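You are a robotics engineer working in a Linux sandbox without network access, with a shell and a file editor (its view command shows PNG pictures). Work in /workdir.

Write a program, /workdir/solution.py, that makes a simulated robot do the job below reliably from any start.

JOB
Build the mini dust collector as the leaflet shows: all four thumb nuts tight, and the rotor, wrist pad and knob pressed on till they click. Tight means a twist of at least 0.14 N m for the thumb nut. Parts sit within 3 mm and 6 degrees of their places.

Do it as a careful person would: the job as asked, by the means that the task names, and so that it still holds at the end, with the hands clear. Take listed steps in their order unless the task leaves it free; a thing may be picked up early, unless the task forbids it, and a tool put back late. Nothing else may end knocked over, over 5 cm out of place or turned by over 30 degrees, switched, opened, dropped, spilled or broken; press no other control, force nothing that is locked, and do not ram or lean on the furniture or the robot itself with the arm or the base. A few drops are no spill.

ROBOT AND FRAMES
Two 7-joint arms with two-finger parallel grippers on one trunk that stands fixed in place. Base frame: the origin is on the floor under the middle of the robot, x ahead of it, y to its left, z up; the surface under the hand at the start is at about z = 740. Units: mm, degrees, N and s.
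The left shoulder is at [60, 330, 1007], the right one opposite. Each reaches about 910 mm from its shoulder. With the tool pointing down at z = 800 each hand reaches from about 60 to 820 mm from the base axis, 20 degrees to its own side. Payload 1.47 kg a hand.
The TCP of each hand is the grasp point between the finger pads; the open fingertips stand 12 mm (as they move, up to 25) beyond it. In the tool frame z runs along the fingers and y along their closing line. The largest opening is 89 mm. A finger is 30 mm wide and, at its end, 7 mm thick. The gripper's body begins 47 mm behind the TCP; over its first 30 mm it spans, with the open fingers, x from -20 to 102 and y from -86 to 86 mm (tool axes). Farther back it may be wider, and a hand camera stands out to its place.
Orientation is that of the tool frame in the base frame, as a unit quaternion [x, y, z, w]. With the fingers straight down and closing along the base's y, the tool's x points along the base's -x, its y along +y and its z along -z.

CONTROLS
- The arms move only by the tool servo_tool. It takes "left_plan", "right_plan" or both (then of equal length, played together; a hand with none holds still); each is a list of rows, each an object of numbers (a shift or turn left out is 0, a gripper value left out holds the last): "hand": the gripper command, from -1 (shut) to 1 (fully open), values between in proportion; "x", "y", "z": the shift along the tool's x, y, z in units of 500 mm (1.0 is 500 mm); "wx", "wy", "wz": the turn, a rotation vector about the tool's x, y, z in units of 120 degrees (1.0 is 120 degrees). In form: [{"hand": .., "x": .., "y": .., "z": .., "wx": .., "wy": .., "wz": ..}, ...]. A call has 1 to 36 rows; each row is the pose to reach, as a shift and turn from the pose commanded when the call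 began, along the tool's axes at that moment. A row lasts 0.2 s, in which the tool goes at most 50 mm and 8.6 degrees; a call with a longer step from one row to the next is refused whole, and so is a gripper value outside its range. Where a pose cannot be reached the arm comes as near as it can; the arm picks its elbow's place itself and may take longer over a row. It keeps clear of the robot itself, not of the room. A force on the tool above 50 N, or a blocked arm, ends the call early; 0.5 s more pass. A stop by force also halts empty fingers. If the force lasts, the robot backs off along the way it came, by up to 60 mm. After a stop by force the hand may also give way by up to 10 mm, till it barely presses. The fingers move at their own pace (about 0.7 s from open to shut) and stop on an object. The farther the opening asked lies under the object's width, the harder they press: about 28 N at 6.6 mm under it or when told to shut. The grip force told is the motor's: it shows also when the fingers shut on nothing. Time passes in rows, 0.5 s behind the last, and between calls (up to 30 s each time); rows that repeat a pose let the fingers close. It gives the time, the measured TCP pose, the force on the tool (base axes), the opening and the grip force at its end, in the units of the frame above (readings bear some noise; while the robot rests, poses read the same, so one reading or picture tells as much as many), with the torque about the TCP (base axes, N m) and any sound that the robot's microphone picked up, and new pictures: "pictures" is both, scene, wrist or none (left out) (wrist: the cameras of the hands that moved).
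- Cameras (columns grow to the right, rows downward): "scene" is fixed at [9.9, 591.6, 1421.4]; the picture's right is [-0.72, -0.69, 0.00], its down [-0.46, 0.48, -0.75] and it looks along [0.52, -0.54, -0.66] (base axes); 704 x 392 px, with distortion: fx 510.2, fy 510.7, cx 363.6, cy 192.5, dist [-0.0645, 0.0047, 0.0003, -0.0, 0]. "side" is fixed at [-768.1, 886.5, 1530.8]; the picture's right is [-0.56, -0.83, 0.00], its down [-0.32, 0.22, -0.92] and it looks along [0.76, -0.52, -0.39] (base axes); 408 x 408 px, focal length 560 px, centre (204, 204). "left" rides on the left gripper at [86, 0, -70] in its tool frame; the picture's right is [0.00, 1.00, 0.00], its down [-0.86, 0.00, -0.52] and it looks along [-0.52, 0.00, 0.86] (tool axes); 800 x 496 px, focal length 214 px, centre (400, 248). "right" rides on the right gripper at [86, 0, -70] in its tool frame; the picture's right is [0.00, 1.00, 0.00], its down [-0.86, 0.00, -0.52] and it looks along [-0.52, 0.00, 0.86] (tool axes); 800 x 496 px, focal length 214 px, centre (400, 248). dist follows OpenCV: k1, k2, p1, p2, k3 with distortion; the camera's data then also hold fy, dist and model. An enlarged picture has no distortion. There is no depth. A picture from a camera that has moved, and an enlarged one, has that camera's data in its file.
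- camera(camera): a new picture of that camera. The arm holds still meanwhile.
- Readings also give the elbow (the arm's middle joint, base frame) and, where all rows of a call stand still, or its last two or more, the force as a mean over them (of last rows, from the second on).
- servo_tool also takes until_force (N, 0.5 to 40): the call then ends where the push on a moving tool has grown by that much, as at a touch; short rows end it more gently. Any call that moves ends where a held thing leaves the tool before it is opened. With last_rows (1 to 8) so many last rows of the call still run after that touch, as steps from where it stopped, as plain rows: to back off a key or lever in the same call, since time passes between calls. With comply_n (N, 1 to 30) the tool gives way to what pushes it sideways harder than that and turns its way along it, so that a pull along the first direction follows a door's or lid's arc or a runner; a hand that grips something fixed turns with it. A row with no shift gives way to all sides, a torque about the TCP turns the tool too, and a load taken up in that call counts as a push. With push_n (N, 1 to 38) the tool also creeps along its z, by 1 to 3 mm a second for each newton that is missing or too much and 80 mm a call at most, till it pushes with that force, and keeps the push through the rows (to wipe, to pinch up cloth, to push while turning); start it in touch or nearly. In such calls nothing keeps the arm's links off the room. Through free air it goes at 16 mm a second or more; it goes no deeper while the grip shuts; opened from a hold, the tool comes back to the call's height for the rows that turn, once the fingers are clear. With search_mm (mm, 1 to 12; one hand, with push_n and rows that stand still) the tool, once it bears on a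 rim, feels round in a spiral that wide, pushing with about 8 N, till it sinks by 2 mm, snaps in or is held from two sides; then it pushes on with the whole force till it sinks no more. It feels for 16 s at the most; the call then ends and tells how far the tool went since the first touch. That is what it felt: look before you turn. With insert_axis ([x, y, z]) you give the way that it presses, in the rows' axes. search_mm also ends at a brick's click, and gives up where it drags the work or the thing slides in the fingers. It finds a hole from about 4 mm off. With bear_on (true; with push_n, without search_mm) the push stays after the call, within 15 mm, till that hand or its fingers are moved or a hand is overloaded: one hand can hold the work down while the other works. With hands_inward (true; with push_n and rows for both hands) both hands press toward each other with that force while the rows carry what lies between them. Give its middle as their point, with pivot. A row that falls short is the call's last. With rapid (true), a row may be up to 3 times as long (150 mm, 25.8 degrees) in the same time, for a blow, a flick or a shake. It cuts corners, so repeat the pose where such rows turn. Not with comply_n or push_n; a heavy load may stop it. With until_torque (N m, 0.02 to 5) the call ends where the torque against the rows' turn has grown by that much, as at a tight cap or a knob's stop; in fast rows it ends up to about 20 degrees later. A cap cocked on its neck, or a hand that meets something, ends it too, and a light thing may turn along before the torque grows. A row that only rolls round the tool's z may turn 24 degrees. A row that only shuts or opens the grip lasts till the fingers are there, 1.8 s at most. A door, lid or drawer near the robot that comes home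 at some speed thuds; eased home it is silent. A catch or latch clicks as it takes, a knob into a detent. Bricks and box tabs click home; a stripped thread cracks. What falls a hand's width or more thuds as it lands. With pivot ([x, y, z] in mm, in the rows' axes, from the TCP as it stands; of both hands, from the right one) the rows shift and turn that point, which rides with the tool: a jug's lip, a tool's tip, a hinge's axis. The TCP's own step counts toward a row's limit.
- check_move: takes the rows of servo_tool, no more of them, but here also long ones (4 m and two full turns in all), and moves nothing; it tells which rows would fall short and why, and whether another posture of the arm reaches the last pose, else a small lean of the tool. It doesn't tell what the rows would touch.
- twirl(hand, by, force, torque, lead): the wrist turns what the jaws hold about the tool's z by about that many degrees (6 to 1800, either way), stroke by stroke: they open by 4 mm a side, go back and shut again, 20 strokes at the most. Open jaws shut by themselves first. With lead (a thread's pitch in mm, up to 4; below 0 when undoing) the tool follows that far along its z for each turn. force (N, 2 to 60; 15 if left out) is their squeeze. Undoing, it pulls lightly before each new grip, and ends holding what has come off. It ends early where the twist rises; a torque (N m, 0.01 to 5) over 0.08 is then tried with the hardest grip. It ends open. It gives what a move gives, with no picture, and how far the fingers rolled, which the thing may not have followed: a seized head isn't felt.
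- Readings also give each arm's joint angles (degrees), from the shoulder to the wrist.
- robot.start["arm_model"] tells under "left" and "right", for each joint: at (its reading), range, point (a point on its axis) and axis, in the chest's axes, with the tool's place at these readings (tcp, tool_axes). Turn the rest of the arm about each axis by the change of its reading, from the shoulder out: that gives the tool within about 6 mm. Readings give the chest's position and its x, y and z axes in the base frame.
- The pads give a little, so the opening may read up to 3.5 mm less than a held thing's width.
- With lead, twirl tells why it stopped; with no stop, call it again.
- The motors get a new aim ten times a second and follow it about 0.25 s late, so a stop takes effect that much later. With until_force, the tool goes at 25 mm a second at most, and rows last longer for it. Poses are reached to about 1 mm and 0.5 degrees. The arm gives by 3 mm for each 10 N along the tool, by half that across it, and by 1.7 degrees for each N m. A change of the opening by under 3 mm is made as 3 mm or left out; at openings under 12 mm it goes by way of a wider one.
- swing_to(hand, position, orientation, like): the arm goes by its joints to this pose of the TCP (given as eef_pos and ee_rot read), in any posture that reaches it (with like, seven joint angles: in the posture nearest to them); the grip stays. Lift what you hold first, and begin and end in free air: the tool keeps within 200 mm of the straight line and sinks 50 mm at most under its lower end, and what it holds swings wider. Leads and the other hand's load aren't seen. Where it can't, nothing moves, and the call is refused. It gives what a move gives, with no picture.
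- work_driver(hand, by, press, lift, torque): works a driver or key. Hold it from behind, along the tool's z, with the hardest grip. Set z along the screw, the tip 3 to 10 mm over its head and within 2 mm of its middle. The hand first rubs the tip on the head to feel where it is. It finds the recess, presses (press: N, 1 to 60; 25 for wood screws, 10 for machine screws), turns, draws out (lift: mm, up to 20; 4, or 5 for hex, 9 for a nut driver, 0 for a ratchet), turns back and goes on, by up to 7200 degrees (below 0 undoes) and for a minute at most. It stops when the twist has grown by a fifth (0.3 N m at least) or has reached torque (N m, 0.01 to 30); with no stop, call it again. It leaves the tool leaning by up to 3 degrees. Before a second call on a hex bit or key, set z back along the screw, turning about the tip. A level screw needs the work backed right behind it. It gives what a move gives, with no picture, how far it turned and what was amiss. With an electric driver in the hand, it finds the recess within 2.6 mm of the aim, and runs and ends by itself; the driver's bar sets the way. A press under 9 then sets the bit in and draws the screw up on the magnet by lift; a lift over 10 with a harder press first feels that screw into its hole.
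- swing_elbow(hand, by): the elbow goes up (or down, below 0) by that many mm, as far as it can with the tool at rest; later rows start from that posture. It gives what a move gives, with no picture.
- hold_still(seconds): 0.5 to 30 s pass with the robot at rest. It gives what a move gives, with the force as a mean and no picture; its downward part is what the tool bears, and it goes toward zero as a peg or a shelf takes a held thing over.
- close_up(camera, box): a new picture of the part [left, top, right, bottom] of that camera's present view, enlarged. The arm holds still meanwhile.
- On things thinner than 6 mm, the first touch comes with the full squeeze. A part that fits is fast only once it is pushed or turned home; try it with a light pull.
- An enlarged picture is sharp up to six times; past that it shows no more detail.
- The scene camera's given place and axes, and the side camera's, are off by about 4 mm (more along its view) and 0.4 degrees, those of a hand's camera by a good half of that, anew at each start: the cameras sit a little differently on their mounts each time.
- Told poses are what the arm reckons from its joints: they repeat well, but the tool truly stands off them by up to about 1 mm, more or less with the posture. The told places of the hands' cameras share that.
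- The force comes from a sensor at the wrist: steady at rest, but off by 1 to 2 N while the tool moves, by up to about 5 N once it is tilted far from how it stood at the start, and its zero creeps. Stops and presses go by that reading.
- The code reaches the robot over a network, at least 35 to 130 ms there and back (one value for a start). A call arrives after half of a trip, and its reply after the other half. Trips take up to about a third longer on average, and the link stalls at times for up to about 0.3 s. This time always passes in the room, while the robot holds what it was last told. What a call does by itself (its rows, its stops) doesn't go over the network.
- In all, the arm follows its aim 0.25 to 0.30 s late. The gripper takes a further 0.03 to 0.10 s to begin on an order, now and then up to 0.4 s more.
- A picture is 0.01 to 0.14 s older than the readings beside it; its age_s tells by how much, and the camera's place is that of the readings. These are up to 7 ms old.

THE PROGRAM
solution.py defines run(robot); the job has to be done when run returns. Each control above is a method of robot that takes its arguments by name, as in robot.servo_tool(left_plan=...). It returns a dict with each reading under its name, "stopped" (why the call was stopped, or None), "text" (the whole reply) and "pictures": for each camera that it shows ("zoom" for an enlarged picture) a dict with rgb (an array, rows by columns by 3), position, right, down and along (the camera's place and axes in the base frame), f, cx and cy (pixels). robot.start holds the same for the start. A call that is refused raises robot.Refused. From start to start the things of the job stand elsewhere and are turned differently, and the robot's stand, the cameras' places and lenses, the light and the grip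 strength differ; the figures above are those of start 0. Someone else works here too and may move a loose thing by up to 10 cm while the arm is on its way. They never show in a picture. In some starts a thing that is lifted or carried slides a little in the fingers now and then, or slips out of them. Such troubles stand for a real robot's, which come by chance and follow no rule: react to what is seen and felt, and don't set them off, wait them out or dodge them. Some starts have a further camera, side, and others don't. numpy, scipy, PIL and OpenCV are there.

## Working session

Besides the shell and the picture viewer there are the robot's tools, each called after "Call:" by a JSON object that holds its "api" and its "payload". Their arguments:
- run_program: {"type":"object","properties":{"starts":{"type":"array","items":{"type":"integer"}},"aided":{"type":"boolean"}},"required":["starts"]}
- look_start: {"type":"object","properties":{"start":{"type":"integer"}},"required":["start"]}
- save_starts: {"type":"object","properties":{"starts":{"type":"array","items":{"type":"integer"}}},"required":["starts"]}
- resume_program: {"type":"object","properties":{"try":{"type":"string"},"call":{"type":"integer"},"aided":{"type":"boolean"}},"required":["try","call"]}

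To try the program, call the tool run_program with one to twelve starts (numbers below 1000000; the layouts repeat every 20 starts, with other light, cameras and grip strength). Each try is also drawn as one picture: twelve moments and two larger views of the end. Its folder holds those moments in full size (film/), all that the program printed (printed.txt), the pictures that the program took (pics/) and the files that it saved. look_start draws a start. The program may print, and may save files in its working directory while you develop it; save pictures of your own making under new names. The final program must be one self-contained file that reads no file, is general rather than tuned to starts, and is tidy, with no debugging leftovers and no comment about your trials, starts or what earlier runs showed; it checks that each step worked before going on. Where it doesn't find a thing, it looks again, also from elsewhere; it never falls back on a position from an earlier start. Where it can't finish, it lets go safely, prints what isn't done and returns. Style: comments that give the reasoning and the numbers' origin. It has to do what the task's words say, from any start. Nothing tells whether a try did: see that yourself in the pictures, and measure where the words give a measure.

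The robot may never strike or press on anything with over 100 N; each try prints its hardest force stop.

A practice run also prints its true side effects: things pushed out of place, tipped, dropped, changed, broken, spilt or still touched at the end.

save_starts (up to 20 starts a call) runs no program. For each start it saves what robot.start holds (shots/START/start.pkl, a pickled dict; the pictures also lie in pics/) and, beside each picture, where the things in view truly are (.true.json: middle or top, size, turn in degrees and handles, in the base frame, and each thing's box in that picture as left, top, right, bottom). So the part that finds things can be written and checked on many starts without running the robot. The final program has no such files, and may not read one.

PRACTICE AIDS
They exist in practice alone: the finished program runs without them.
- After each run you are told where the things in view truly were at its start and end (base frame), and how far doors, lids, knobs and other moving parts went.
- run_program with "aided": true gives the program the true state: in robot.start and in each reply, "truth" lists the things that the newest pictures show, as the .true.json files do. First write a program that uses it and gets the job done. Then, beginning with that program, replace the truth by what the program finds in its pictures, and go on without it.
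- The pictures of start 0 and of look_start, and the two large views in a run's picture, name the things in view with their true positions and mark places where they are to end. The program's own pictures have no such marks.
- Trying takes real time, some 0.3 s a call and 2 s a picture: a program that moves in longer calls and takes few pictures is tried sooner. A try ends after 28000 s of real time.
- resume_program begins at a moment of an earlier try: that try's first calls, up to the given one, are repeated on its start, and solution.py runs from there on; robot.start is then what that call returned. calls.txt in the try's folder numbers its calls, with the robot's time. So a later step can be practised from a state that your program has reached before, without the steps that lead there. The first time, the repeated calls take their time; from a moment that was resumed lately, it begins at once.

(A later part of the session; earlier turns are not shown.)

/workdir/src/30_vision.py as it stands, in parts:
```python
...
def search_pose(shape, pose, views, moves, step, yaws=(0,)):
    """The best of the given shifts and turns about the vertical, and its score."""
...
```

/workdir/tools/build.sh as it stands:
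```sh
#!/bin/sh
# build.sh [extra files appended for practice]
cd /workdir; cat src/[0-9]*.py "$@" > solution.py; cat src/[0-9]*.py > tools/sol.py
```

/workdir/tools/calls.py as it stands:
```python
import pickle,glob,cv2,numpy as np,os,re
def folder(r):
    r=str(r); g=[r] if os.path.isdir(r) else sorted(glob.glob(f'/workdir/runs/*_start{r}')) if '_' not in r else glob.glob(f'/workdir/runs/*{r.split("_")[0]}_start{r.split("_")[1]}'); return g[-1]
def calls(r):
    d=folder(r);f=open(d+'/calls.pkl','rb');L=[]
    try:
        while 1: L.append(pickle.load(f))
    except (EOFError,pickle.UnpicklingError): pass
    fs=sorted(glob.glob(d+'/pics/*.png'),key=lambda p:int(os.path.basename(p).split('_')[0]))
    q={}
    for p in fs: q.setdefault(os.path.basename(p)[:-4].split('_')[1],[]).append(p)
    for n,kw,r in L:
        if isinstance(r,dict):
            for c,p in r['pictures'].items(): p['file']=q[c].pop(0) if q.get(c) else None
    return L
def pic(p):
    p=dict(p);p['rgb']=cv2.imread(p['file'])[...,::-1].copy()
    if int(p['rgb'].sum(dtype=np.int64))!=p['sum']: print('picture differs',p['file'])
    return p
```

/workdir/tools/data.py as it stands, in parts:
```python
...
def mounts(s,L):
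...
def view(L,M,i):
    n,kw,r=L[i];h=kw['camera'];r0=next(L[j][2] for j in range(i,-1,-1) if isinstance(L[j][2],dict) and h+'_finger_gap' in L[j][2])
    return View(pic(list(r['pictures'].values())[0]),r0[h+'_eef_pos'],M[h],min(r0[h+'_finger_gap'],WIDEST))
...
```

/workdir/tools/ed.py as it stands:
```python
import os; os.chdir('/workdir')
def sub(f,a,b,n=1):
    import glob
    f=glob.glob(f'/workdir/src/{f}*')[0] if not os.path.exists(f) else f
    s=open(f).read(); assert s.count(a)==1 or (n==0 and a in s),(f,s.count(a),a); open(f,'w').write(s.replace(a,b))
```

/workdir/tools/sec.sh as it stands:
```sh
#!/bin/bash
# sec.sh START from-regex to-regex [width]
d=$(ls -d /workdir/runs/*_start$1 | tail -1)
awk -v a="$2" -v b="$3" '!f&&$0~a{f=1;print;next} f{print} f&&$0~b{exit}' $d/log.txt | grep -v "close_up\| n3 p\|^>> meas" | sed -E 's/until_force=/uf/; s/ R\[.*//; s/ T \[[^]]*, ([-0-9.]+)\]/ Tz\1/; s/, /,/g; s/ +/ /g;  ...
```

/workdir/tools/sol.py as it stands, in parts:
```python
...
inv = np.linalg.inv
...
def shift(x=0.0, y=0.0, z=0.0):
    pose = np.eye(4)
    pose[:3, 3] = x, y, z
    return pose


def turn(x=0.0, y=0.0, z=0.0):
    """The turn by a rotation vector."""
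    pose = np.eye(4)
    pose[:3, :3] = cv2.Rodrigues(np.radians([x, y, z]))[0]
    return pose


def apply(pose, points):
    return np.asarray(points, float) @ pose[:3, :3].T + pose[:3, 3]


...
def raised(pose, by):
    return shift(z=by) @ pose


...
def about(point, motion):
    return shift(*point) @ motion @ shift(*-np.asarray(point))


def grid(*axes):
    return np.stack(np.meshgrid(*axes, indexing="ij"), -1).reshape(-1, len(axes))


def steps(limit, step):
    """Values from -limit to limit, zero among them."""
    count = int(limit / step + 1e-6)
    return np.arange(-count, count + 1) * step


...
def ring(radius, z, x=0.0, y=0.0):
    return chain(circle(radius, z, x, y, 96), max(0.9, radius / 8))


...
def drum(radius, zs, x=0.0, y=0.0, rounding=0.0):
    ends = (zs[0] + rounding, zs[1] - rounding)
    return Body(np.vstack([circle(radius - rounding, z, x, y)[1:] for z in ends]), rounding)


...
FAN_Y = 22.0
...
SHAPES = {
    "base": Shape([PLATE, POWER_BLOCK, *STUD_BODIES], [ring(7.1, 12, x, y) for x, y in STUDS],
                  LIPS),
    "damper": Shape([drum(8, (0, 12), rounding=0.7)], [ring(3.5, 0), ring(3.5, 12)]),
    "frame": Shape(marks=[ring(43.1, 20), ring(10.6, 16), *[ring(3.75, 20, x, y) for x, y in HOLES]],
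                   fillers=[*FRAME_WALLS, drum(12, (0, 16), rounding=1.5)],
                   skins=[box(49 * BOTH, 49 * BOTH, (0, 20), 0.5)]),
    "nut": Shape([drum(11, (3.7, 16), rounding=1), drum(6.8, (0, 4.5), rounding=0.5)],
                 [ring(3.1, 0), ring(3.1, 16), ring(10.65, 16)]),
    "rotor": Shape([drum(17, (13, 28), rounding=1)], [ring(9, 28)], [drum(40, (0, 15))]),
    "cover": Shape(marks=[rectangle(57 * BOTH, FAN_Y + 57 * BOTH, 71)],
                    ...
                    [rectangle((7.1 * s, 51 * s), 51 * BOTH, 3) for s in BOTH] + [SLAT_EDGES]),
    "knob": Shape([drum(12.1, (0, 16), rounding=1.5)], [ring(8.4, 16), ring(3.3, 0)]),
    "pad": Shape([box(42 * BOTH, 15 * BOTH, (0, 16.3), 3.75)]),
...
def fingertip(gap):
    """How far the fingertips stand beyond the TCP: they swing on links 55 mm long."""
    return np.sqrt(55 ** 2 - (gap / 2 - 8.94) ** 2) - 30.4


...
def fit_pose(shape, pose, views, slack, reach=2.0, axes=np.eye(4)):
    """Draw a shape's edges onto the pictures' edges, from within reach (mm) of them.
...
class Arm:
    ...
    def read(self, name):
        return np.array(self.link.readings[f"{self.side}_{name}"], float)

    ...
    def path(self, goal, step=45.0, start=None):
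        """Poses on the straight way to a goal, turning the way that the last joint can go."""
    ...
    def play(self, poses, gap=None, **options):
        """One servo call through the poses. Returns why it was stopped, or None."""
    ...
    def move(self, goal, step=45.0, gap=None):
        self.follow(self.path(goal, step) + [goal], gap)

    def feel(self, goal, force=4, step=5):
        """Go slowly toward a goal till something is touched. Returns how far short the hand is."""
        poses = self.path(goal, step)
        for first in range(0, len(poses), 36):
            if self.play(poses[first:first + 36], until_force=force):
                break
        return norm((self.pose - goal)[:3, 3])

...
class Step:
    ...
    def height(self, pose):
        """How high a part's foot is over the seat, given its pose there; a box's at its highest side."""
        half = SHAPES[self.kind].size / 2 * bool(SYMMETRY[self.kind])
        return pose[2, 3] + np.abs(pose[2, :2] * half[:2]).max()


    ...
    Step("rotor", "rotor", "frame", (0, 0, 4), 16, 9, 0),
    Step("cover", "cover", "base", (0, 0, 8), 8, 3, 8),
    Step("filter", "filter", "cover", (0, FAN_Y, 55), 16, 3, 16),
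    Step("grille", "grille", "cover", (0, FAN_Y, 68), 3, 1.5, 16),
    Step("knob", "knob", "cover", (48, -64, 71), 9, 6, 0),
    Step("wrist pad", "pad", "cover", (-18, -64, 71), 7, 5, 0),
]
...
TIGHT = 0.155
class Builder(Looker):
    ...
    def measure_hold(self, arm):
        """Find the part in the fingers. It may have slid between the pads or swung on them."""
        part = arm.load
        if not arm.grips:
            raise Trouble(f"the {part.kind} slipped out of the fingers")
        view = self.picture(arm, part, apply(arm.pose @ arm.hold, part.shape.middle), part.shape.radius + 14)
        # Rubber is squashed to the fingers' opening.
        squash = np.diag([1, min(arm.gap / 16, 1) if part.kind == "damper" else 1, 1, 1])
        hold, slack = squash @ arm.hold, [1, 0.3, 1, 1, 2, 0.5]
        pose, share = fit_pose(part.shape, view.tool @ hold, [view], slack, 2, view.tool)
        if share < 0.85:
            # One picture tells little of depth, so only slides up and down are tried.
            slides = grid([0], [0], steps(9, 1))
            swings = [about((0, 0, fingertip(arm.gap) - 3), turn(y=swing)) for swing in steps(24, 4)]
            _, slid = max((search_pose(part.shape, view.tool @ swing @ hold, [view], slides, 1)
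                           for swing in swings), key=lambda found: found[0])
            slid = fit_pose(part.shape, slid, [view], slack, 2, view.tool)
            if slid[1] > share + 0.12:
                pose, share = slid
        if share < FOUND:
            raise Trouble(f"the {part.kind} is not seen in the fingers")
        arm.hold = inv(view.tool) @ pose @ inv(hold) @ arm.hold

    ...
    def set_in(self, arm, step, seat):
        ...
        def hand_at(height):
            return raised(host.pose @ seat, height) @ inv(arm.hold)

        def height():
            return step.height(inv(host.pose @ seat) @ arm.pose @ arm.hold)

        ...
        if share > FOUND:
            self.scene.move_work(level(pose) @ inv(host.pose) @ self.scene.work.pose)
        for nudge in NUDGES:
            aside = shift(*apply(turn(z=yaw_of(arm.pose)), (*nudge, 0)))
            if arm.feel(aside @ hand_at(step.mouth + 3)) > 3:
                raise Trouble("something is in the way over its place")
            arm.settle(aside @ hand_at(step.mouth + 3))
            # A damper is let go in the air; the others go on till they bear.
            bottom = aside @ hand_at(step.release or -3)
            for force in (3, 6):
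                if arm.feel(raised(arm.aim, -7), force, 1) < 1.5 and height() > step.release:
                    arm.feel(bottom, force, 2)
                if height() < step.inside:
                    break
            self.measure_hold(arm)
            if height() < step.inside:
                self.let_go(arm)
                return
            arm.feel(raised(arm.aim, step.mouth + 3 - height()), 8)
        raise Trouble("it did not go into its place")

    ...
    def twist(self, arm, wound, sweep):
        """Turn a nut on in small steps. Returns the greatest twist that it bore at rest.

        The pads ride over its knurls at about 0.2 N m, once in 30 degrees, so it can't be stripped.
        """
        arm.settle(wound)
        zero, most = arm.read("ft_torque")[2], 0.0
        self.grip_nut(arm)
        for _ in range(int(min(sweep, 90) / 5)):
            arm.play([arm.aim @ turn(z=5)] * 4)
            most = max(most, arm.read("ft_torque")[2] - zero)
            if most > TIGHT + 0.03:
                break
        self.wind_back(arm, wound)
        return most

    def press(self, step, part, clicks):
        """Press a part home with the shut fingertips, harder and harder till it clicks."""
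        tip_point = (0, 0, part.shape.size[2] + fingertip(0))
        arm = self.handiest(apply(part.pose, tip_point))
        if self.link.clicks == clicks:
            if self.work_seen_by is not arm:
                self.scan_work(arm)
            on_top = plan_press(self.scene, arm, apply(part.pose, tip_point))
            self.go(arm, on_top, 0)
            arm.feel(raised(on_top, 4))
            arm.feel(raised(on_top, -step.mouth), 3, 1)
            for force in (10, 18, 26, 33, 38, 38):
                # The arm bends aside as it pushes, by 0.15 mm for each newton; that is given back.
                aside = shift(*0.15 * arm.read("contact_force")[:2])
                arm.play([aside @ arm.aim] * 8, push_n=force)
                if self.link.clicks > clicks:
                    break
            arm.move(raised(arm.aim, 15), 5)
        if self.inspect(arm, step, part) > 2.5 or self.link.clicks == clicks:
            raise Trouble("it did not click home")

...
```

```bash
cd /workdir; tools/sec.sh 215 ">> set_in left damper 3" ">> inspect" 130 | grep -v "fit damper" | sed -n 2,16p; tools/sec.sh 215 ">> set_in left damper 4" ">> inspect" 130 | grep -v "fit damper" | sed -n 4,10p;  tools/sec.sh 215 ">> set_in left thumb nut 1" ">> inspect" 130 | grep -v "fit nut" | sed -n 4,10p; cd tools; cat > t5.py <<'E'
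# depth bias of in-hand fits: first measure_hold pictures, with the hold's z taken from the pick
from data import *
import sol
def cases(pat):
  for d in sorted(glob.glob(f'/workdir/runs/{pat}*')):
    ls=open(d+'/log.txt').read().split('\n');L=calls(d);M=mounts(d,L);corr={'left':0,'right':0}
    for j,l in enumerate(ls):
        if l.startswith('CORR'): corr[l.split()[1]]=float(l.split()[2])
        if l.startswith('>> set_in'):
            k=next((k for k in range(j,j+8) if 'close_up' in ls[k]),0)
            if not k: continue
            i=int(ls[k].split()[0][1:]);v=view(L,M,i);f=ls[k+1];n=[float(x) for x in re.findall(r'-?\d+\.?\d*',f)]
            P=shift(*n[:3])@turn(*n[-3:]);P=raised(P,-corr[L[i][1]['camera']]);H=shift(-n[5],0,-n[7])@inv(v.tool)@P
            yield f.split()[1],v,H
if __name__=='__main__':
  C=list(cases(sys.argv[1]))
  for kind in('damper','nut','knob','rotor'):
    for kx,w in ([(1,0),(1,.3),(1,.5),(1.02,0),(1.02,.3),(1.04,.3)] if kind=='damper' else [(.99,1),(1,1),(1.01,1)]):
        R=[]
        for k,v,H in C:
            if k!=kind: continue
            ky=(v.gap+w*(16-v.gap))/16 if k=='damper' else kx;P=v.tool@np.diag([kx,ky,1,1])@H;Q,s=fit_pose(SHAPES[k],P,[v],[3,.3,3,1,2,.5],2,v.tool);R.append([*((apply(Q,SHAPES[k].middle)-apply(P,SHAPES[k].middle))@v.tool[:3,:3]),s,v.gap])
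        print(kind,kx,w,np.mean(R,0),np.std(R,0))
E
python3 t5.py 013
```

```text
#113 l n18 p [453.5,-157.4,833.2] y122.8 t0.3 q-2 F [-0.3,0.5,-0.3] Tz0.0 gap 14.1 2.7
<< hold damper [ 0.63 -0.01 25.53] [ 0. -0.2 0. ] foot on work [ 41.43 -18.33 67.15]
 fit base [ 470.05 -115.13 739.59] y-86.9 t0.0 d [ 0.12 0.53 -0.33] [-0. -0. 0.1] s0.75 n275
#116 l n3 uf4 p [453.4,-156.6,822.2] y123.3 t0.3 q-1 F [-0.1,-0.1,0.1] Tz0.0 gap 14.1 3.2
#119 l n8 uf3 p [452.9,-158.0,817.3] y123.3 t0.6 q-1 F [0.8,-0.9,0.8] Tz0.0 gap 14.1 2.8 STOP row 8 touch
#120 l n8 uf6 p [453.0,-158.3,812.0] y123.2 t0.5 q-1 F [1.3,-3.1,2.1] Tz-0.01 gap 14.7 4.6
<< hold damper [ 1.49 -0.04 24.93] [-0.1 -2.9 0. ] foot on work [ 43.25 -18.63 46.87]
#122 l n3 uf8 p [452.8,-157.0,819.8] y123.3 t0.7 q-1 F [-0.1,0.0,-0.1] Tz-0.01 gap 14.7 5.1
#123 l n1 uf4 p [451.9,-155.4,821.8] y122.8 t2.8 q-2 F [0.1,-0.2,-0.1] Tz0.0 gap 14.7 4.8
#125 l n8 uf3 p [452.4,-157.3,816.6] y122.8 t2.8 q-2 F [0.5,-1.1,-0.3] Tz0.0 gap 14.7 5.4 STOP row 8 touch
#126 l n8 uf6 p [452.6,-156.9,811.4] y122.7 t2.6 q-2 F [-0.8,-2.6,1.5] Tz0.0 gap 14.7 5.1
<< hold damper [ 2.24 -0.01 24.4 ] [-0.1 -4.1 -0. ] foot on work [ 41.79 -19.2 46.74]
#128 l n3 uf8 p [452.4,-155.4,820.6] y122.9 t2.8 q-2 F [-0.1,0.1,-0.1] Tz-0.01 gap 14.7 5.0
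#129 l n1 uf4 p [453.5,-157.5,821.9] y123.4 t3.8 q-1 F [-0.1,0.1,-0.1] Tz-0.01 gap 14.7 5.0
#133 l n8 uf3 p [454.0,-158.1,819.9] y122.8 t4.1 q-1 F [-0.3,0.4,0.2] Tz0.0 gap 14.7 4.9 STOP row 5 touch
<< hold damper [ 0.29 -0.01 25.73] [-0.1 0. 0. ] foot on work [41.9 63.74 67.73]
 fit base [ 468.13 -112.28 739.39] y-88.1 t0.0 d [-0.66 0.66 -0.24] [0. 0. 0.1] s0.67 n289
#155 l n3 uf4 p [532.7,-151.4,823.0] y136.8 t0.3 q6 F [0.1,0.0,0.1] Tz0.0 gap 14.1 3.8
#156 l n8 uf3 p [533.1,-151.4,817.2] y136.8 t0.3 q6 F [0.8,-0.4,0.9] Tz0.0 gap 14.1 3.4 STOP row 8 touch
#157 l n10 uf3 p [533.2,-151.9,814.0] y136.8 t0.3 q6 F [0.8,-0.7,0.0] Tz0.0 gap 14.7 5.4 STOP row 4 touch
#158 l n8 uf6 p [533.4,-152.1,809.6] y136.8 t0.5 q6 F [2.1,-1.4,2.5] Tz0.0 gap 14.7 5.7
<< hold damper [ 1.02 0.02 25.17] [-0. -3. -0.] foot on work [42.89 64.66 44.45]
 fit base [ 465.88 -111.29 739.63] y-87.7 t0.0 d [-0.37 -0.47 0.19] [0. 0. 0.] s0.88 n64
#234 l n2 uf4 p [445.4,-71.0,825.6] y137.3 t0.2 q8 F [0.1,0.1,-0.2] Tz-0.01 gap 21.8 28.0
#235 l n8 uf3 p [445.9,-70.9,820.7] y137.3 t0.3 q8 F [-0.1,0.3,-0.4] Tz-0.01 gap 21.1 27.7 STOP row 8 touch
<< hold nut [-0.83 -0.18 28.79] [-0.5 1. -0. ] foot on work [-41.73 -18.83 51.67]
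#237 l n2 g37 p [445.9,-70.9,820.6] y137.3 t0.3 q8 F [-0.1,0.2,-0.2] Tz-0.01 gap 37.8 0.1
>> inspect left thumb nut 1 nut cpu32
damper 1 0 [ 0.75 -0.   -1.07  0.94 14.37] [0.79 0.01 0.79 0.04 0.33]
damper 1 0.3 [-0.39  0.02  0.08  0.94 14.37] [0.44 0.04 0.5  0.05 0.33]
damper 1 0.5 [-0.68  0.    0.37  0.91 14.37] [0.63 0.02 0.63 0.07 0.33]
damper 1.02 0 [ 0.52  0.   -0.79  0.93 14.37] [1.06 0.01 1.02 0.04 0.33]
damper 1.02 0.3 [-1.16  0.01  0.86  0.94 14.37] [0.32 0.03 0.42 0.05 0.33]
damper 1.04 0.3 [-1.78 -0.    1.49  0.95 14.37] [0.34 0.02 0.47 0.05 0.33]
nut 0.99 1 [ 0.1   0.   -0.14  0.96 21.81] [0.26 0.01 0.24 0.02 0.34]
nut 1 1 [-0.67  0.    0.61  0.95 21.81] [0.31 0.01 0.24 0.02 0.34]
nut 1.01 1 [-1.55  0.01  1.45  0.92 21.81] [0.38 0.02 0.3  0.03 0.34]
knob 0.99 1 [ 1.36  0.   -1.43  0.87 23.6 ] [0.01 0.   0.14 0.04 0.1 ]
knob 1 1 [ 0.93 -0.04 -1.    0.82 23.6 ] [0.05 0.01 0.12 0.01 0.1 ]
knob 1.01 1 [ 0.29 -0.04 -0.39  0.79 23.6 ] [0.01 0.01 0.18 0.01 0.1 ]
rotor 0.99 1 [ 1.43  0.01 -1.13  0.95 34.  ] [0.39 0.   0.37 0.01 0.1 ]
rotor 1 1 [ 0.63  0.01 -0.35  0.94 34.  ] [0.4  0.   0.38 0.01 0.1 ]
rotor 1.01 1 [-0.17  0.01  0.43  0.94 34.  ] [0.41 0.   0.41 0.01 0.1 ]
```

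```bash
cd /workdir; PYTHONPATH=tools python3 - <<'E'
from ed import *
sub('20','drum(11, (3.7, 16), rounding=1), drum(6.8,','drum(10.92, (3.7, 16), rounding=1), drum(6.75,')
sub('20','ring(10.65, 16)','ring(10.57, 16)')
sub('20','drum(17, (13, 28)','drum(17.08, (13, 28)')
sub('20','drum(12.1, (0, 16)','drum(12.2, (0, 16)')
sub('70','(0, 0, 8), 8, 3, 8)','(0, 0, 9), 7, 3, 8)')
sub('70','(-18, -64, 71), 7, 5, 0)','(-18, -64, 71.7), 6.3, 4.5, 0)')
sub('70','(0, FAN_Y, 68), 3, 1.5, 16)','(0, FAN_Y, 68), 3, 2, 16)')
sub('80','''        # Rubber is squashed to the fingers' opening.
        squash = np.diag([1, min(arm.gap / 16, 1) if part.kind == "damper" else 1, 1, 1])
        hold, slack = squash @ arm.hold, [1, 0.3, 1, 1, 2, 0.5]
        pose, share = fit_pose(part.shape, view.tool @ hold, [view], slack, 2, view.tool)
        if share < 0.85:
            # One picture tells little of depth, so only slides up and down are tried.
            slides = grid([0], [0], steps(9, 1))
            swings = [about((0, 0, fingertip(arm.gap) - 3), turn(y=swing)) for swing in steps(24, 4)]
            _, slid = max((search_pose(part.shape, view.tool @ swing @ hold, [view], slides, 1)
                           for swing in swings), key=lambda found: found[0])
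            slid = fit_pose(part.shape, slid, [view], slack, 2, view.tool)
            if slid[1] > share + 0.12:
                pose, share = slid
''','''        # Of what the opening lacks of a damper's width, the rubber gives three quarters.
        squash = np.diag([1, 0.25 + 0.75 * arm.gap / 16 if part.kind == "damper" else 1, 1, 1])
        hold = squash @ arm.hold
        pose, share = fit_pose(part.shape, view.tool @ hold, [view], [1, 0.3, 0.12, 1, 2, 0.5], 2, view.tool)
        swings = [about((0, 0, fingertip(arm.gap) - 3), turn(y=swing)) for swing in steps(24, 4)]
        _, slid = max((search_pose(part.shape, view.tool @ swing @ hold, [view], grid([0], [0], steps(9, 1)), 1)
                       for swing in swings), key=lambda found: found[0])
        slid, slid_share = fit_pose(part.shape, slid, [view], [1, 0.3, 2, 1, 4, 0.5], 2, view.tool)
        # One picture tells depth only to a millimetre, so a slide is believed only if it is plain.
        if slid_share > share + (0.12 if abs((slid - pose)[2, 3]) < 1.6 else 0):
            pose, share = slid, slid_share
''')
sub('80','''            bottom = aside @ hand_at(step.release or -3)
            for force in (3, 6):
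                if arm.feel(raised(arm.aim, -7), force, 1) < 1.5 and height() > step.release:
                    arm.feel(bottom, force, 2)
                if height() < step.inside:
                    break
''','''            bottom = step.release or -3
            # At each stop the arm gives way to a push from the side, so the next try binds less.
            for force in (3, 5, 6, 6, 6):
                before = height()
                arm.feel(raised(arm.aim, bottom - before), force, 1.5)
                if height() < bottom + 2 or (force > 3 and height() > before - 0.8):
                    break
''')
sub('80','''        for _ in range(int(min(sweep, 90) / 5)):
            arm.play([arm.aim @ turn(z=5)] * 4)
            most = max(most, arm.read("ft_torque")[2] - zero)
            if most > TIGHT + 0.03:
''','''        for turned in range(5, min(sweep, 90) + 1, 5):
            arm.play([arm.aim @ turn(z=5)] * 3)
            most = max(most, arm.read("ft_torque")[2] - zero)
            if most > TIGHT + 0.03 or (turned >= 30 and most < 0.05):
''')
sub('80','''            arm.move(raised(arm.aim, 15), 5)
''','''            # The push has left the commanded pose up to 25 mm below the hand.
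            arm.play(arm.path(raised(arm.aim, 40), 6))
            arm.aim = arm.pose
''')
sub('tools/st.py',"r'd \\[","r' d \\[")
E
sh tools/build.sh src/dev_log.py src/dev_trace.py; python3 -c "import solution"; nohup sh -c 'while true; do free -m | awk "/Mem/{print \$3}" >> /tmp/mem.txt; sleep 5; done' >/dev/null 2>&1 &
```

```text
(no output)
```

Call:
{"api": "run_program", "payload": {"starts": [201,202,203,207,208,211,213,214,217,219]}}

```text
start 201: the program ran to its end; ended at 1244 s after 687 calls; force stops 0; side effects: none; picture: runs/014_start201/film.png
truly, at the start (base frame, mm): collector base middle [515.0, 11.0, 767.0], turned -88.0 degrees; rubber damper middle [338.0, 384.0, 752.0], turned 28.0 degrees; rubber damper middle [370.0, 346.0, 752.0], turned -107.0 degrees; rubber damper middle [388.0, 397.0, 749.0], turned -104.0 degrees; rubber damper middle [406.0, 293.0, 752.0], turned 11.0 degrees; fan frame middle [531.0, 187.0, 756.0], turned 89.0 degrees; collector cover middle [447.0, -192.0, 780.0], turned -90.0 degrees; pleated filter middle [317.0, -407.0, 752.0], turned -180.0 degrees; grille middle [497.0, -391.0, 754.0], turned -119.0 degrees; thumb nut middle [446.0, 359.0, 754.0], turned -90.0 degrees; thumb nut middle [446.0, 311.0, 754.0], turned -90.0 degrees; thumb nut middle [490.0, 359.0, 754.0], turned -90.0 degrees; thumb nut middle [490.0, 311.0, 754.0], turned -90.0 degrees; fan rotor middle [392.0, 196.0, 760.0], turned -90.0 degrees; wrist pad middle [564.0, 335.0, 754.0], turned -90.0 degrees; speed knob middle [527.0, 335.0, 754.0], turned -90.0 degrees
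truly, at the end (base frame, mm): collector base middle [515.0, 13.0, 767.0], turned -89.0 degrees; rubber damper middle [577.0, 55.0, 758.0], turned 83.0 degrees; rubber damper middle [495.0, 53.0, 758.0], turned -38.0 degrees; rubber damper middle [579.0, -27.0, 758.0], turned 99.0 degrees; rubber damper middle [496.0, -29.0, 758.0], turned -102.0 degrees; fan frame middle [537.0, 13.0, 774.0], turned 91.0 degrees; collector cover middle [515.0, 12.0, 789.0], turned -89.0 degrees; pleated filter middle [538.0, 13.0, 810.0], turned -88.0 degrees; grille middle [537.0, 13.0, 825.0], turned -89.0 degrees; thumb nut middle [497.0, -29.0, 792.0], turned -126.0 degrees; thumb nut middle [577.0, 55.0, 792.0], turned -171.0 degrees; thumb nut middle [494.0, 53.0, 792.0], turned -98.0 degrees; thumb nut middle [579.0, -27.0, 792.0], turned 165.0 degrees; fan rotor middle [537.0, 14.0, 782.0], turned -19.0 degrees; wrist pad middle [451.0, 29.0, 829.0], turned -89.0 degrees; speed knob middle [452.0, -37.0, 828.0], turned -141.0 degrees
The dust collector is built.

start 202: the program ran to its end; ended at 1390 s after 754 calls; force stops 0; side effects: none; picture: runs/014_start202/film.png
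truly, at the start (base frame, mm): collector base middle [642.0, -137.0, 767.0], turned -92.0 degrees; rubber damper middle [502.0, 189.0, 752.0], turned -180.0 degrees; rubber damper middle [550.0, 246.0, 749.0], turned -75.0 degrees; rubber damper middle [552.0, 209.0, 752.0], turned -90.0 degrees; rubber damper middle [552.0, 161.0, 752.0], turned -90.0 degrees; fan frame middle [670.0, 39.0, 756.0], turned -86.0 degrees; collector cover middle [560.0, -316.0, 780.0], turned -98.0 degrees; pleated filter middle [491.0, -569.0, 752.0], turned 57.0 degrees; grille middle [690.0, -567.0, 753.0], turned -134.0 degrees; thumb nut middle [596.0, 209.0, 754.0], turned -90.0 degrees; thumb nut middle [596.0, 161.0, 754.0], turned -90.0 degrees; thumb nut middle [640.0, 209.0, 754.0], turned -90.0 degrees; thumb nut middle [640.0, 161.0, 754.0], turned -90.0 degrees; fan rotor middle [541.0, 31.0, 760.0], turned -86.0 degrees; wrist pad middle [714.0, 185.0, 754.0], turned -90.0 degrees; speed knob middle [677.0, 185.0, 754.0], turned -90.0 degrees
truly, at the end (base frame, mm): collector base middle [536.0, -117.0, 767.0], turned -92.0 degrees; rubber damper middle [519.0, -76.0, 758.0], turned 136.0 degrees; rubber damper middle [597.0, -161.0, 758.0], turned 149.0 degrees; rubber damper middle [515.0, -158.0, 758.0], turned -86.0 degrees; rubber damper middle [601.0, -78.0, 758.0], turned 8.0 degrees; fan frame middle [558.0, -119.0, 774.0], turned -92.0 degrees; collector cover middle [536.0, -118.0, 789.0], turned -92.0 degrees; pleated filter middle [558.0, -117.0, 810.0], turned 88.0 degrees; grille middle [558.0, -118.0, 825.0], turned -92.0 degrees; thumb nut middle [601.0, -78.0, 792.0], turned -98.0 degrees; thumb nut middle [518.0, -76.0, 792.0], turned -125.0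 degrees; thumb nut middle [515.0, -158.0, 792.0], turned -106.0 degrees; thumb nut middle [598.0, -161.0, 792.0], turned -81.0 degrees; fan rotor middle [558.0, -120.0, 782.0], turned 159.0 degrees; wrist pad middle [473.0, -97.0, 829.0], turned -92.0 degrees; speed knob middle [471.0, -163.0, 828.0], turned -135.0 degrees
fan frame: the left arm was stopped: stopped in row 4 (left hand): the held thing left the tool; the commanded pose is now the measured one
The dust collector is built.

start 203: the program ran to its end; ended at 1698 s after 871 calls; force stops 0; side effects: none; picture: runs/014_start203/film.png
truly, at the start (base frame, mm): collector base middle [597.0, -133.0, 767.0], turned -93.0 degrees; rubber damper middle [440.0, 144.0, 752.0], turned -139.0 degrees; rubber damper middle [454.0, 178.0, 752.0], turned 12.0 degrees; rubber damper middle [481.0, 250.0, 746.0], turned -149.0 degrees; rubber damper middle [432.0, 248.0, 747.0], turned -146.0 degrees; fan frame middle [570.0, 57.0, 756.0], turned -9.0 degrees; collector cover middle [602.0, -304.0, 780.0], turned 89.0 degrees; pleated filter middle [487.0, -563.0, 752.0], turned 129.0 degrees; grille middle [622.0, -463.0, 754.0], turned 102.0 degrees; thumb nut middle [546.0, 209.0, 754.0], turned -90.0 degrees; thumb nut middle [546.0, 161.0, 754.0], turned -90.0 degrees; thumb nut middle [590.0, 209.0, 754.0], turned -90.0 degrees; thumb nut middle [590.0, 161.0, 754.0], turned -90.0 degrees; fan rotor middle [456.0, 41.0, 760.0], turned -93.0 degrees; wrist pad middle [690.0, 219.0, 754.0], turned 163.0 degrees; speed knob middle [574.0, 251.0, 751.0], turned 2.0 degrees
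truly, at the end (base frame, mm): collector base middle [475.0, -111.0, 767.0], turned -94.0 degrees; rubber damper middle [540.0, -75.0, 758.0], turned -174.0 degrees; rubber damper middle [458.0, -70.0, 758.0], turned -82.0 degrees; rubber damper middle [535.0, -157.0, 758.0], turned 40.0 degrees; rubber damper middle [453.0, -151.0, 758.0], turned 170.0 degrees; fan frame middle [497.0, -113.0, 774.0], turned -3.0 degrees; collector cover middle [474.0, -111.0, 789.0], turned -94.0 degrees; pleated filter middle [497.0, -113.0, 810.0], turned 86.0 degrees; grille middle [497.0, -113.0, 825.0], turned 86.0 degrees; thumb nut middle [453.0, -151.0, 792.0], turned -149.0 degrees; thumb nut middle [458.0, -69.0, 792.0], turned -109.0 degrees; thumb nut middle [536.0, -157.0, 792.0], turned -104.0 degrees; thumb nut middle [541.0, -74.0, 792.0], turned 180.0 degrees; fan rotor middle [497.0, -114.0, 782.0], turned -164.0 degrees; wrist pad middle [412.0, -88.0, 829.0], turned 86.0 degrees; speed knob middle [408.0, -154.0, 828.0], turned 44.0 degrees
damper 3: the left arm was stopped: stopped in row 1 (left hand): the held thing left the tool; the commanded pose is now the measured one
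damper 3: the left arm was stopped: it fell short
damper 3: no damper is where one was seen
damper 3: no damper is where one was seen
cover: the cover is no longer where it was
The dust collector is built.

start 207: the program ran to its end; ended at 1666 s after 864 calls; force stops 0; side effects: none; picture: runs/014_start207/film.png
truly, at the start (base frame, mm): collector base middle [551.0, -109.0, 767.0], turned -89.0 degrees; rubber damper middle [438.0, 171.0, 749.0], turned -83.0 degrees; rubber damper middle [450.0, 284.0, 752.0], turned 126.0 degrees; rubber damper middle [435.0, 243.0, 752.0], turned -55.0 degrees; rubber damper middle [541.0, 172.0, 746.0], turned 50.0 degrees; fan frame middle [596.0, 43.0, 756.0], turned -82.0 degrees; collector cover middle [509.0, -276.0, 780.0], turned -83.0 degrees; pleated filter middle [435.0, -448.0, 752.0], turned -91.0 degrees; grille middle [614.0, -498.0, 754.0], turned 125.0 degrees; thumb nut middle [496.0, 259.0, 754.0], turned -90.0 degrees; thumb nut middle [496.0, 211.0, 754.0], turned -90.0 degrees; thumb nut middle [540.0, 259.0, 754.0], turned -90.0 degrees; thumb nut middle [540.0, 211.0, 754.0], turned -90.0 degrees; fan rotor middle [434.0, 66.0, 760.0], turned -85.0 degrees; wrist pad middle [583.0, 271.0, 754.0], turned -91.0 degrees; speed knob middle [403.0, 298.0, 752.0], turned 109.0 degrees
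truly, at the end (base frame, mm): collector base middle [495.0, -98.0, 767.0], turned -94.0 degrees; rubber damper middle [474.0, -138.0, 758.0], turned -21.0 degrees; rubber damper middle [479.0, -56.0, 758.0], turned 65.0 degrees; rubber damper middle [561.0, -61.0, 758.0], turned -41.0 degrees; rubber damper middle [556.0, -144.0, 758.0], turned -92.0 degrees; fan frame middle [517.0, -99.0, 774.0], turned -94.0 degrees; collector cover middle [495.0, -98.0, 789.0], turned -94.0 degrees; pleated filter middle [517.0, -99.0, 810.0], turned -94.0 degrees; grille middle [517.0, -99.0, 825.0], turned 87.0 degrees; thumb nut middle [473.0, -137.0, 792.0], turned 177.0 degrees; thumb nut middle [479.0, -55.0, 792.0], turned 132.0 degrees; thumb nut middle [556.0, -143.0, 792.0], turned -154.0 degrees; thumb nut middle [561.0, -61.0, 792.0], turned -69.0 degrees; fan rotor middle [518.0, -99.0, 782.0], turned -133.0 degrees; wrist pad middle [432.0, -75.0, 829.0], turned -94.0 degrees; speed knob middle [428.0, -140.0, 828.0], turned -28.0 degrees
damper 4: there is no way to pick it up
damper 4: there is no way to pick it up
thumb nut 1: no nut is where one was seen
filter: the right arm was stopped: stopped in row 7 (right hand): the held thing left the tool; the commanded pose is now the measured one
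wrist pad: the left arm was stopped: stopped in row 9 (left hand): the held thing left the tool; the commanded pose is now the measured one
The dust collector is built.

start 208: the program ran to its end; ended at 1981 s after 1029 calls; force stops 0; side effects: none; picture: runs/014_start208/film.png
truly, at the start (base frame, mm): collector base middle [633.0, -85.0, 767.0], turned -98.0 degrees; rubber damper middle [428.0, 299.0, 747.0], turned -142.0 degrees; rubber damper middle [425.0, 216.0, 747.0], turned -90.0 degrees; rubber damper middle [470.0, 228.0, 752.0], turned 149.0 degrees; rubber damper middle [481.0, 185.0, 752.0], turned -104.0 degrees; fan frame middle [642.0, 94.0, 756.0], turned 121.0 degrees; collector cover middle [577.0, -267.0, 780.0], turned -86.0 degrees; pleated filter middle [446.0, -512.0, 752.0], turned -9.0 degrees; grille middle [606.0, -514.0, 754.0], turned -56.0 degrees; thumb nut middle [546.0, 259.0, 754.0], turned -90.0 degrees; thumb nut middle [522.0, 172.0, 749.0], turned 0.0 degrees; thumb nut middle [590.0, 259.0, 754.0], turned -90.0 degrees; thumb nut middle [590.0, 211.0, 754.0], turned -90.0 degrees; fan rotor middle [493.0, 80.0, 760.0], turned -90.0 degrees; wrist pad middle [663.0, 296.0, 753.0], turned 179.0 degrees; speed knob middle [634.0, 191.0, 754.0], turned -22.0 degrees
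truly, at the end (base frame, mm): collector base middle [518.0, -72.0, 767.0], turned -98.0 degrees; rubber damper middle [585.0, -40.0, 758.0], turned 121.0 degrees; rubber damper middle [574.0, -121.0, 758.0], turned 49.0 degrees; rubber damper middle [504.0, -29.0, 758.0], turned -148.0 degrees; rubber damper middle [493.0, -111.0, 758.0], turned 167.0 degrees; fan frame middle [540.0, -76.0, 774.0], turned -8.0 degrees; collector cover middle [517.0, -72.0, 789.0], turned -98.0 degrees; pleated filter middle [539.0, -75.0, 810.0], turned -98.0 degrees; grille middle [539.0, -75.0, 825.0], turned -98.0 degrees; thumb nut middle [493.0, -111.0, 792.0], turned -160.0 degrees; thumb nut middle [575.0, -122.0, 792.0], turned -127.0 degrees; thumb nut middle [586.0, -40.0, 792.0], turned -108.0 degrees; thumb nut middle [504.0, -29.0, 792.0], turned 115.0 degrees; fan rotor middle [541.0, -76.0, 782.0], turned -132.0 degrees; wrist pad middle [457.0, -45.0, 829.0], turned 82.0 degrees; speed knob middle [447.0, -110.0, 828.0], turned -177.0 degrees
damper 1: the left arm was stopped: stopped in row 9 (left hand): the held thing left the tool; the commanded pose is now the measured one
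damper 3: the fingers did not close on the damper
damper 4: the fingers did not close on the damper
thumb nut 3: the left arm was stopped: stopped in row 14 (left hand): the held thing left the tool; the commanded pose is now the measured one
filter: the right arm was stopped: stopped in row 11 (right hand): the held thing left the tool; the commanded pose is now the measured one
grille: it did not go into its place
grille: the right arm was stopped: stopped in row 5 (right hand): the held thing left the tool; the commanded pose is now the measured one
The dust collector is built.

start 211: the program ran to its end; ended at 248 s after 139 calls; force stops 0; side effects: none; picture: runs/014_start211/film.png
truly, at the start (base frame, mm): collector base middle [530.0, -33.0, 767.0], turned -87.0 degrees; rubber damper middle [432.0, 345.0, 752.0], turned 15.0 degrees; rubber damper middle [385.0, 247.0, 752.0], turned 142.0 degrees; rubber damper middle [315.0, 317.0, 747.0], turned -83.0 degrees; rubber damper middle [378.0, 350.0, 749.0], turned 59.0 degrees; fan frame middle [521.0, 143.0, 756.0], turned -90.0 degrees; collector cover middle [442.0, -208.0, 780.0], turned -80.0 degrees; pleated filter middle [348.0, -461.0, 752.0], turned 135.0 degrees; grille middle [580.0, -462.0, 754.0], turned -139.0 degrees; thumb nut middle [441.0, 320.0, 754.0], turned -84.0 degrees; thumb nut middle [432.0, 254.0, 754.0], turned -8.0 degrees; thumb nut middle [485.0, 325.0, 754.0], turned -84.0 degrees; thumb nut middle [495.0, 260.0, 754.0], turned 78.0 degrees; fan rotor middle [392.0, 142.0, 760.0], turned -90.0 degrees; wrist pad middle [561.0, 309.0, 754.0], turned -84.0 degrees; speed knob middle [524.0, 305.0, 754.0], turned -84.0 degrees
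truly, at the end (base frame, mm): collector base middle [530.0, -33.0, 767.0], turned -87.0 degrees; rubber damper middle [591.0, 12.0, 758.0], turned -122.0 degrees; rubber damper middle [508.0, 7.0, 758.0], turned -163.0 degrees; rubber damper middle [315.0, 317.0, 747.0], turned -83.0 degrees; rubber damper middle [514.0, -75.0, 758.0], turned -70.0 degrees; fan frame middle [521.0, 143.0, 756.0], turned -90.0 degrees; collector cover middle [442.0, -208.0, 780.0], turned -80.0 degrees; pleated filter middle [348.0, -461.0, 752.0], turned 135.0 degrees; grille middle [580.0, -462.0, 754.0], turned -139.0 degrees; thumb nut middle [441.0, 320.0, 754.0], turned -84.0 degrees; thumb nut middle [432.0, 254.0, 754.0], turned -8.0 degrees; thumb nut middle [485.0, 325.0, 754.0], turned -84.0 degrees; thumb nut middle [495.0, 260.0, 754.0], turned 78.0 degrees; fan rotor middle [392.0, 142.0, 760.0], turned -90.0 degrees; wrist pad middle [561.0, 309.0, 754.0], turned -84.0 degrees; speed knob middle [524.0, 305.0, 754.0], turned -84.0 degrees
damper 4: the right arm was stopped: it fell short
damper 4: the right arm was stopped: it fell short
damper 4: the right arm was stopped: it fell short
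damper 4: the right arm was stopped: it fell short
damper 4: the right arm was stopped: it fell short
damper 4: the right arm was stopped: it fell short
Giving up: 6 attempts at the damper 4 failed.
The hands could not be drawn back: the right arm was stopped: it fell short.
Not done: damper 4, fan frame, thumb nut 1, thumb nut 2, thumb nut 3, thumb nut 4, rotor, cover, filter, grille, knob, wrist pad

start 213: the program ran to its end; ended at 1377 s after 810 calls; force stops 0; side effects: none; picture: runs/014_start213/film.png
truly, at the start (base frame, mm): collector base middle [665.0, 26.0, 767.0], turned -88.0 degrees; rubber damper middle [493.0, 284.0, 752.0], turned 101.0 degrees; rubber damper middle [492.0, 328.0, 752.0], turned -8.0 degrees; rubber damper middle [503.0, 387.0, 752.0], turned 43.0 degrees; rubber damper middle [714.0, 333.0, 752.0], turned 144.0 degrees; fan frame middle [683.0, 188.0, 756.0], turned -88.0 degrees; collector cover middle [635.0, -168.0, 780.0], turned -90.0 degrees; pleated filter middle [533.0, -402.0, 752.0], turned -169.0 degrees; grille middle [729.0, -415.0, 754.0], turned -170.0 degrees; thumb nut middle [596.0, 346.0, 754.0], turned 14.0 degrees; thumb nut middle [594.0, 300.0, 754.0], turned -178.0 degrees; thumb nut middle [640.0, 386.0, 754.0], turned -39.0 degrees; thumb nut middle [640.0, 311.0, 754.0], turned -90.0 degrees; fan rotor middle [554.0, 184.0, 760.0], turned -88.0 degrees; wrist pad middle [713.0, 394.0, 754.0], turned -27.0 degrees; speed knob middle [677.0, 335.0, 754.0], turned -90.0 degrees
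truly, at the end (base frame, mm): collector base middle [586.0, 42.0, 767.0], turned -89.0 degrees; rubber damper middle [566.0, 82.0, 758.0], turned -27.0 degrees; rubber damper middle [567.0, 0.0, 758.0], turned 34.0 degrees; rubber damper middle [650.0, 2.0, 758.0], turned 81.0 degrees; rubber damper middle [648.0, 84.0, 758.0], turned 137.0 degrees; fan frame middle [608.0, 42.0, 774.0], turned 1.0 degrees; collector cover middle [586.0, 41.0, 789.0], turned -89.0 degrees; pleated filter middle [609.0, 42.0, 810.0], turned 91.0 degrees; grille middle [609.0, 41.0, 825.0], turned -89.0 degrees; thumb nut middle [650.0, 2.0, 792.0], turned -9.0 degrees; thumb nut middle [568.0, 0.0, 792.0], turned 86.0 degrees; thumb nut middle [566.0, 82.0, 792.0], turned -63.0 degrees; thumb nut middle [648.0, 84.0, 792.0], turned -128.0 degrees; fan rotor middle [608.0, 41.0, 782.0], turned -149.0 degrees; wrist pad middle [522.0, 59.0, 829.0], turned -89.0 degrees; speed knob middle [523.0, -7.0, 828.0], turned -135.0 degrees
The dust collector is built.

start 214: the program ran to its end; ended at 1554 s after 839 calls; force stops 0; side effects: none; picture: runs/014_start214/film.png
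truly, at the start (base frame, mm): collector base middle [551.0, -53.0, 767.0], turned -86.0 degrees; rubber damper middle [435.0, 231.0, 752.0], turned -5.0 degrees; rubber damper middle [397.0, 254.0, 752.0], turned 118.0 degrees; rubber damper middle [406.0, 354.0, 747.0], turned 2.0 degrees; rubber damper middle [575.0, 321.0, 752.0], turned 144.0 degrees; fan frame middle [579.0, 117.0, 756.0], turned -86.0 degrees; collector cover middle [535.0, -218.0, 780.0], turned -90.0 degrees; pleated filter middle [441.0, -465.0, 752.0], turned -75.0 degrees; grille middle [625.0, -435.0, 754.0], turned 167.0 degrees; thumb nut middle [500.0, 356.0, 751.0], turned 5.0 degrees; thumb nut middle [480.0, 269.0, 754.0], turned 53.0 degrees; thumb nut middle [540.0, 309.0, 754.0], turned -90.0 degrees; thumb nut middle [540.0, 261.0, 754.0], turned -90.0 degrees; fan rotor middle [450.0, 108.0, 760.0], turned -86.0 degrees; wrist pad middle [614.0, 285.0, 754.0], turned -90.0 degrees; speed knob middle [577.0, 285.0, 754.0], turned -90.0 degrees
truly, at the end (base frame, mm): collector base middle [537.0, -38.0, 767.0], turned -87.0 degrees; rubber damper middle [515.0, 1.0, 758.0], turned 60.0 degrees; rubber damper middle [597.0, 6.0, 758.0], turned -158.0 degrees; rubber damper middle [601.0, -75.0, 758.0], turned -49.0 degrees; rubber damper middle [519.0, -81.0, 758.0], turned -4.0 degrees; fan frame middle [558.0, -37.0, 774.0], turned -86.0 degrees; collector cover middle [536.0, -38.0, 789.0], turned -87.0 degrees; pleated filter middle [559.0, -36.0, 810.0], turned -87.0 degrees; grille middle [559.0, -37.0, 825.0], turned 93.0 degrees; thumb nut middle [602.0, -75.0, 792.0], turned 77.0 degrees; thumb nut middle [515.0, 2.0, 792.0], turned -101.0 degrees; thumb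 nut middle [597.0, 7.0, 792.0], turned 114.0 degrees; thumb nut middle [520.0, -80.0, 792.0], turned -24.0 degrees; fan rotor middle [558.0, -38.0, 782.0], turned -168.0 degrees; wrist pad middle [471.0, -23.0, 829.0], turned -87.0 degrees; speed knob middle [475.0, -89.0, 828.0], turned -145.0 degrees
damper 4: the left arm was stopped: stopped in row 4 (left hand): the held thing left the tool; the commanded pose is now the measured one
The dust collector is built.

start 217: the program ran to its end; ended at 1358 s after 724 calls; force stops 0; side effects: none; picture: runs/014_start217/film.png
truly, at the start (base frame, mm): collector base middle [722.0, -30.0, 767.0], turned -92.0 degrees; rubber damper middle [608.0, 310.0, 752.0], turned -55.0 degrees; rubber damper middle [539.0, 241.0, 752.0], turned -77.0 degrees; rubber damper middle [593.0, 217.0, 747.0], turned -173.0 degrees; rubber damper middle [573.0, 262.0, 752.0], turned 54.0 degrees; fan frame middle [722.0, 130.0, 756.0], turned -90.0 degrees; collector cover middle [670.0, -216.0, 780.0], turned -83.0 degrees; pleated filter middle [559.0, -461.0, 752.0], turned -14.0 degrees; grille middle [734.0, -424.0, 754.0], turned 69.0 degrees; thumb nut middle [646.0, 309.0, 754.0], turned -90.0 degrees; thumb nut middle [646.0, 261.0, 754.0], turned -90.0 degrees; thumb nut middle [682.0, 315.0, 754.0], turned 5.0 degrees; thumb nut middle [690.0, 261.0, 754.0], turned -90.0 degrees; fan rotor middle [593.0, 130.0, 760.0], turned -90.0 degrees; wrist pad middle [777.0, 342.0, 754.0], turned 99.0 degrees; speed knob middle [720.0, 347.0, 752.0], turned 94.0 degrees
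truly, at the end (base frame, mm): collector base middle [572.0, -19.0, 767.0], turned -92.0 degrees; rubber damper middle [555.0, 22.0, 758.0], turned -68.0 degrees; rubber damper middle [551.0, -60.0, 758.0], turned -62.0 degrees; rubber damper middle [634.0, -64.0, 758.0], turned 2.0 degrees; rubber damper middle [638.0, 19.0, 758.0], turned 35.0 degrees; fan frame middle [595.0, -21.0, 774.0], turned -92.0 degrees; collector cover middle [573.0, -20.0, 789.0], turned -92.0 degrees; pleated filter middle [595.0, -21.0, 810.0], turned -92.0 degrees; grille middle [595.0, -21.0, 825.0], turned 88.0 degrees; thumb nut middle [552.0, -60.0, 792.0], turned -128.0 degrees; thumb nut middle [555.0, 23.0, 792.0], turned -164.0 degrees; thumb nut middle [637.0, 19.0, 792.0], turned -35.0 degrees; thumb nut middle [634.0, -63.0, 792.0], turned -89.0 degrees; fan rotor middle [595.0, -21.0, 782.0], turned -142.0 degrees; wrist pad middle [777.0, 342.0, 754.0], turned 99.0 degrees; speed knob middle [605.0, 172.0, 754.0], turned 164.0 degrees
knob: the left arm was stopped: stopped in row 20 (left hand): the held thing left the tool; the commanded pose is now the measured one
knob: there is no way to pick it up
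knob: there is no way to pick it up
knob: there is no way to pick it up
knob: no knob is where one was seen
knob: there is no way to pick it up
Giving up: 6 attempts at the knob failed.
Not done: knob, wrist pad

start 219: the program ran to its end; ended at 889 s after 325 calls; force stops 0; side effects: none; picture: runs/014_start219/film.png
truly, at the start (base frame, mm): collector base middle [507.0, -143.0, 767.0], turned -99.0 degrees; rubber damper middle [359.0, 256.0, 747.0], turned -178.0 degrees; rubber damper middle [320.0, 180.0, 747.0], turned -86.0 degrees; rubber damper middle [328.0, 147.0, 749.0], turned 16.0 degrees; rubber damper middle [475.0, 123.0, 749.0], turned -179.0 degrees; fan frame middle [522.0, 30.0, 756.0], turned -90.0 degrees; collector cover middle [439.0, -315.0, 780.0], turned -90.0 degrees; pleated filter middle [353.0, -483.0, 752.0], turned 12.0 degrees; grille middle [566.0, -528.0, 754.0], turned 110.0 degrees; thumb nut middle [446.0, 209.0, 754.0], turned -90.0 degrees; thumb nut middle [446.0, 161.0, 754.0], turned -90.0 degrees; thumb nut middle [490.0, 209.0, 754.0], turned -90.0 degrees; thumb nut middle [490.0, 161.0, 754.0], turned -90.0 degrees; fan rotor middle [393.0, 30.0, 760.0], turned -90.0 degrees; wrist pad middle [564.0, 185.0, 754.0], turned -90.0 degrees; speed knob middle [527.0, 185.0, 754.0], turned -90.0 degrees
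truly, at the end (base frame, mm): collector base middle [459.0, -127.0, 767.0], turned -99.0 degrees; rubber damper middle [363.0, 255.0, 747.0], turned -178.0 degrees; rubber damper middle [433.0, -165.0, 758.0], turned -12.0 degrees; rubber damper middle [528.0, -96.0, 758.0], turned 46.0 degrees; rubber damper middle [447.0, -83.0, 758.0], turned -142.0 degrees; fan frame middle [522.0, 30.0, 756.0], turned -90.0 degrees; collector cover middle [439.0, -315.0, 780.0], turned -90.0 degrees; pleated filter middle [353.0, -483.0, 752.0], turned 12.0 degrees; grille middle [566.0, -528.0, 754.0], turned 110.0 degrees; thumb nut middle [446.0, 209.0, 754.0], turned -90.0 degrees; thumb nut middle [446.0, 161.0, 754.0], turned -90.0 degrees; thumb nut middle [490.0, 209.0, 754.0], turned -90.0 degrees; thumb nut middle [490.0, 161.0, 754.0], turned -90.0 degrees; fan rotor middle [393.0, 30.0, 760.0], turned -90.0 degrees; wrist pad middle [564.0, 185.0, 754.0], turned -90.0 degrees; speed knob middle [527.0, 185.0, 754.0], turned -90.0 degrees
damper 4: the right arm was stopped: it fell short
damper 4: the right arm was stopped: it fell short
damper 4: the right arm was stopped: it fell short
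damper 4: the right arm was stopped: it fell short
damper 4: the fingers did not close on the damper
damper 4: the right arm was stopped: it fell short
Giving up: 6 attempts at the damper 4 failed.
Not done: damper 4, fan frame, thumb nut 1, thumb nut 2, thumb nut 3, thumb nut 4, rotor, cover, filter, grille, knob, wrist pad
```

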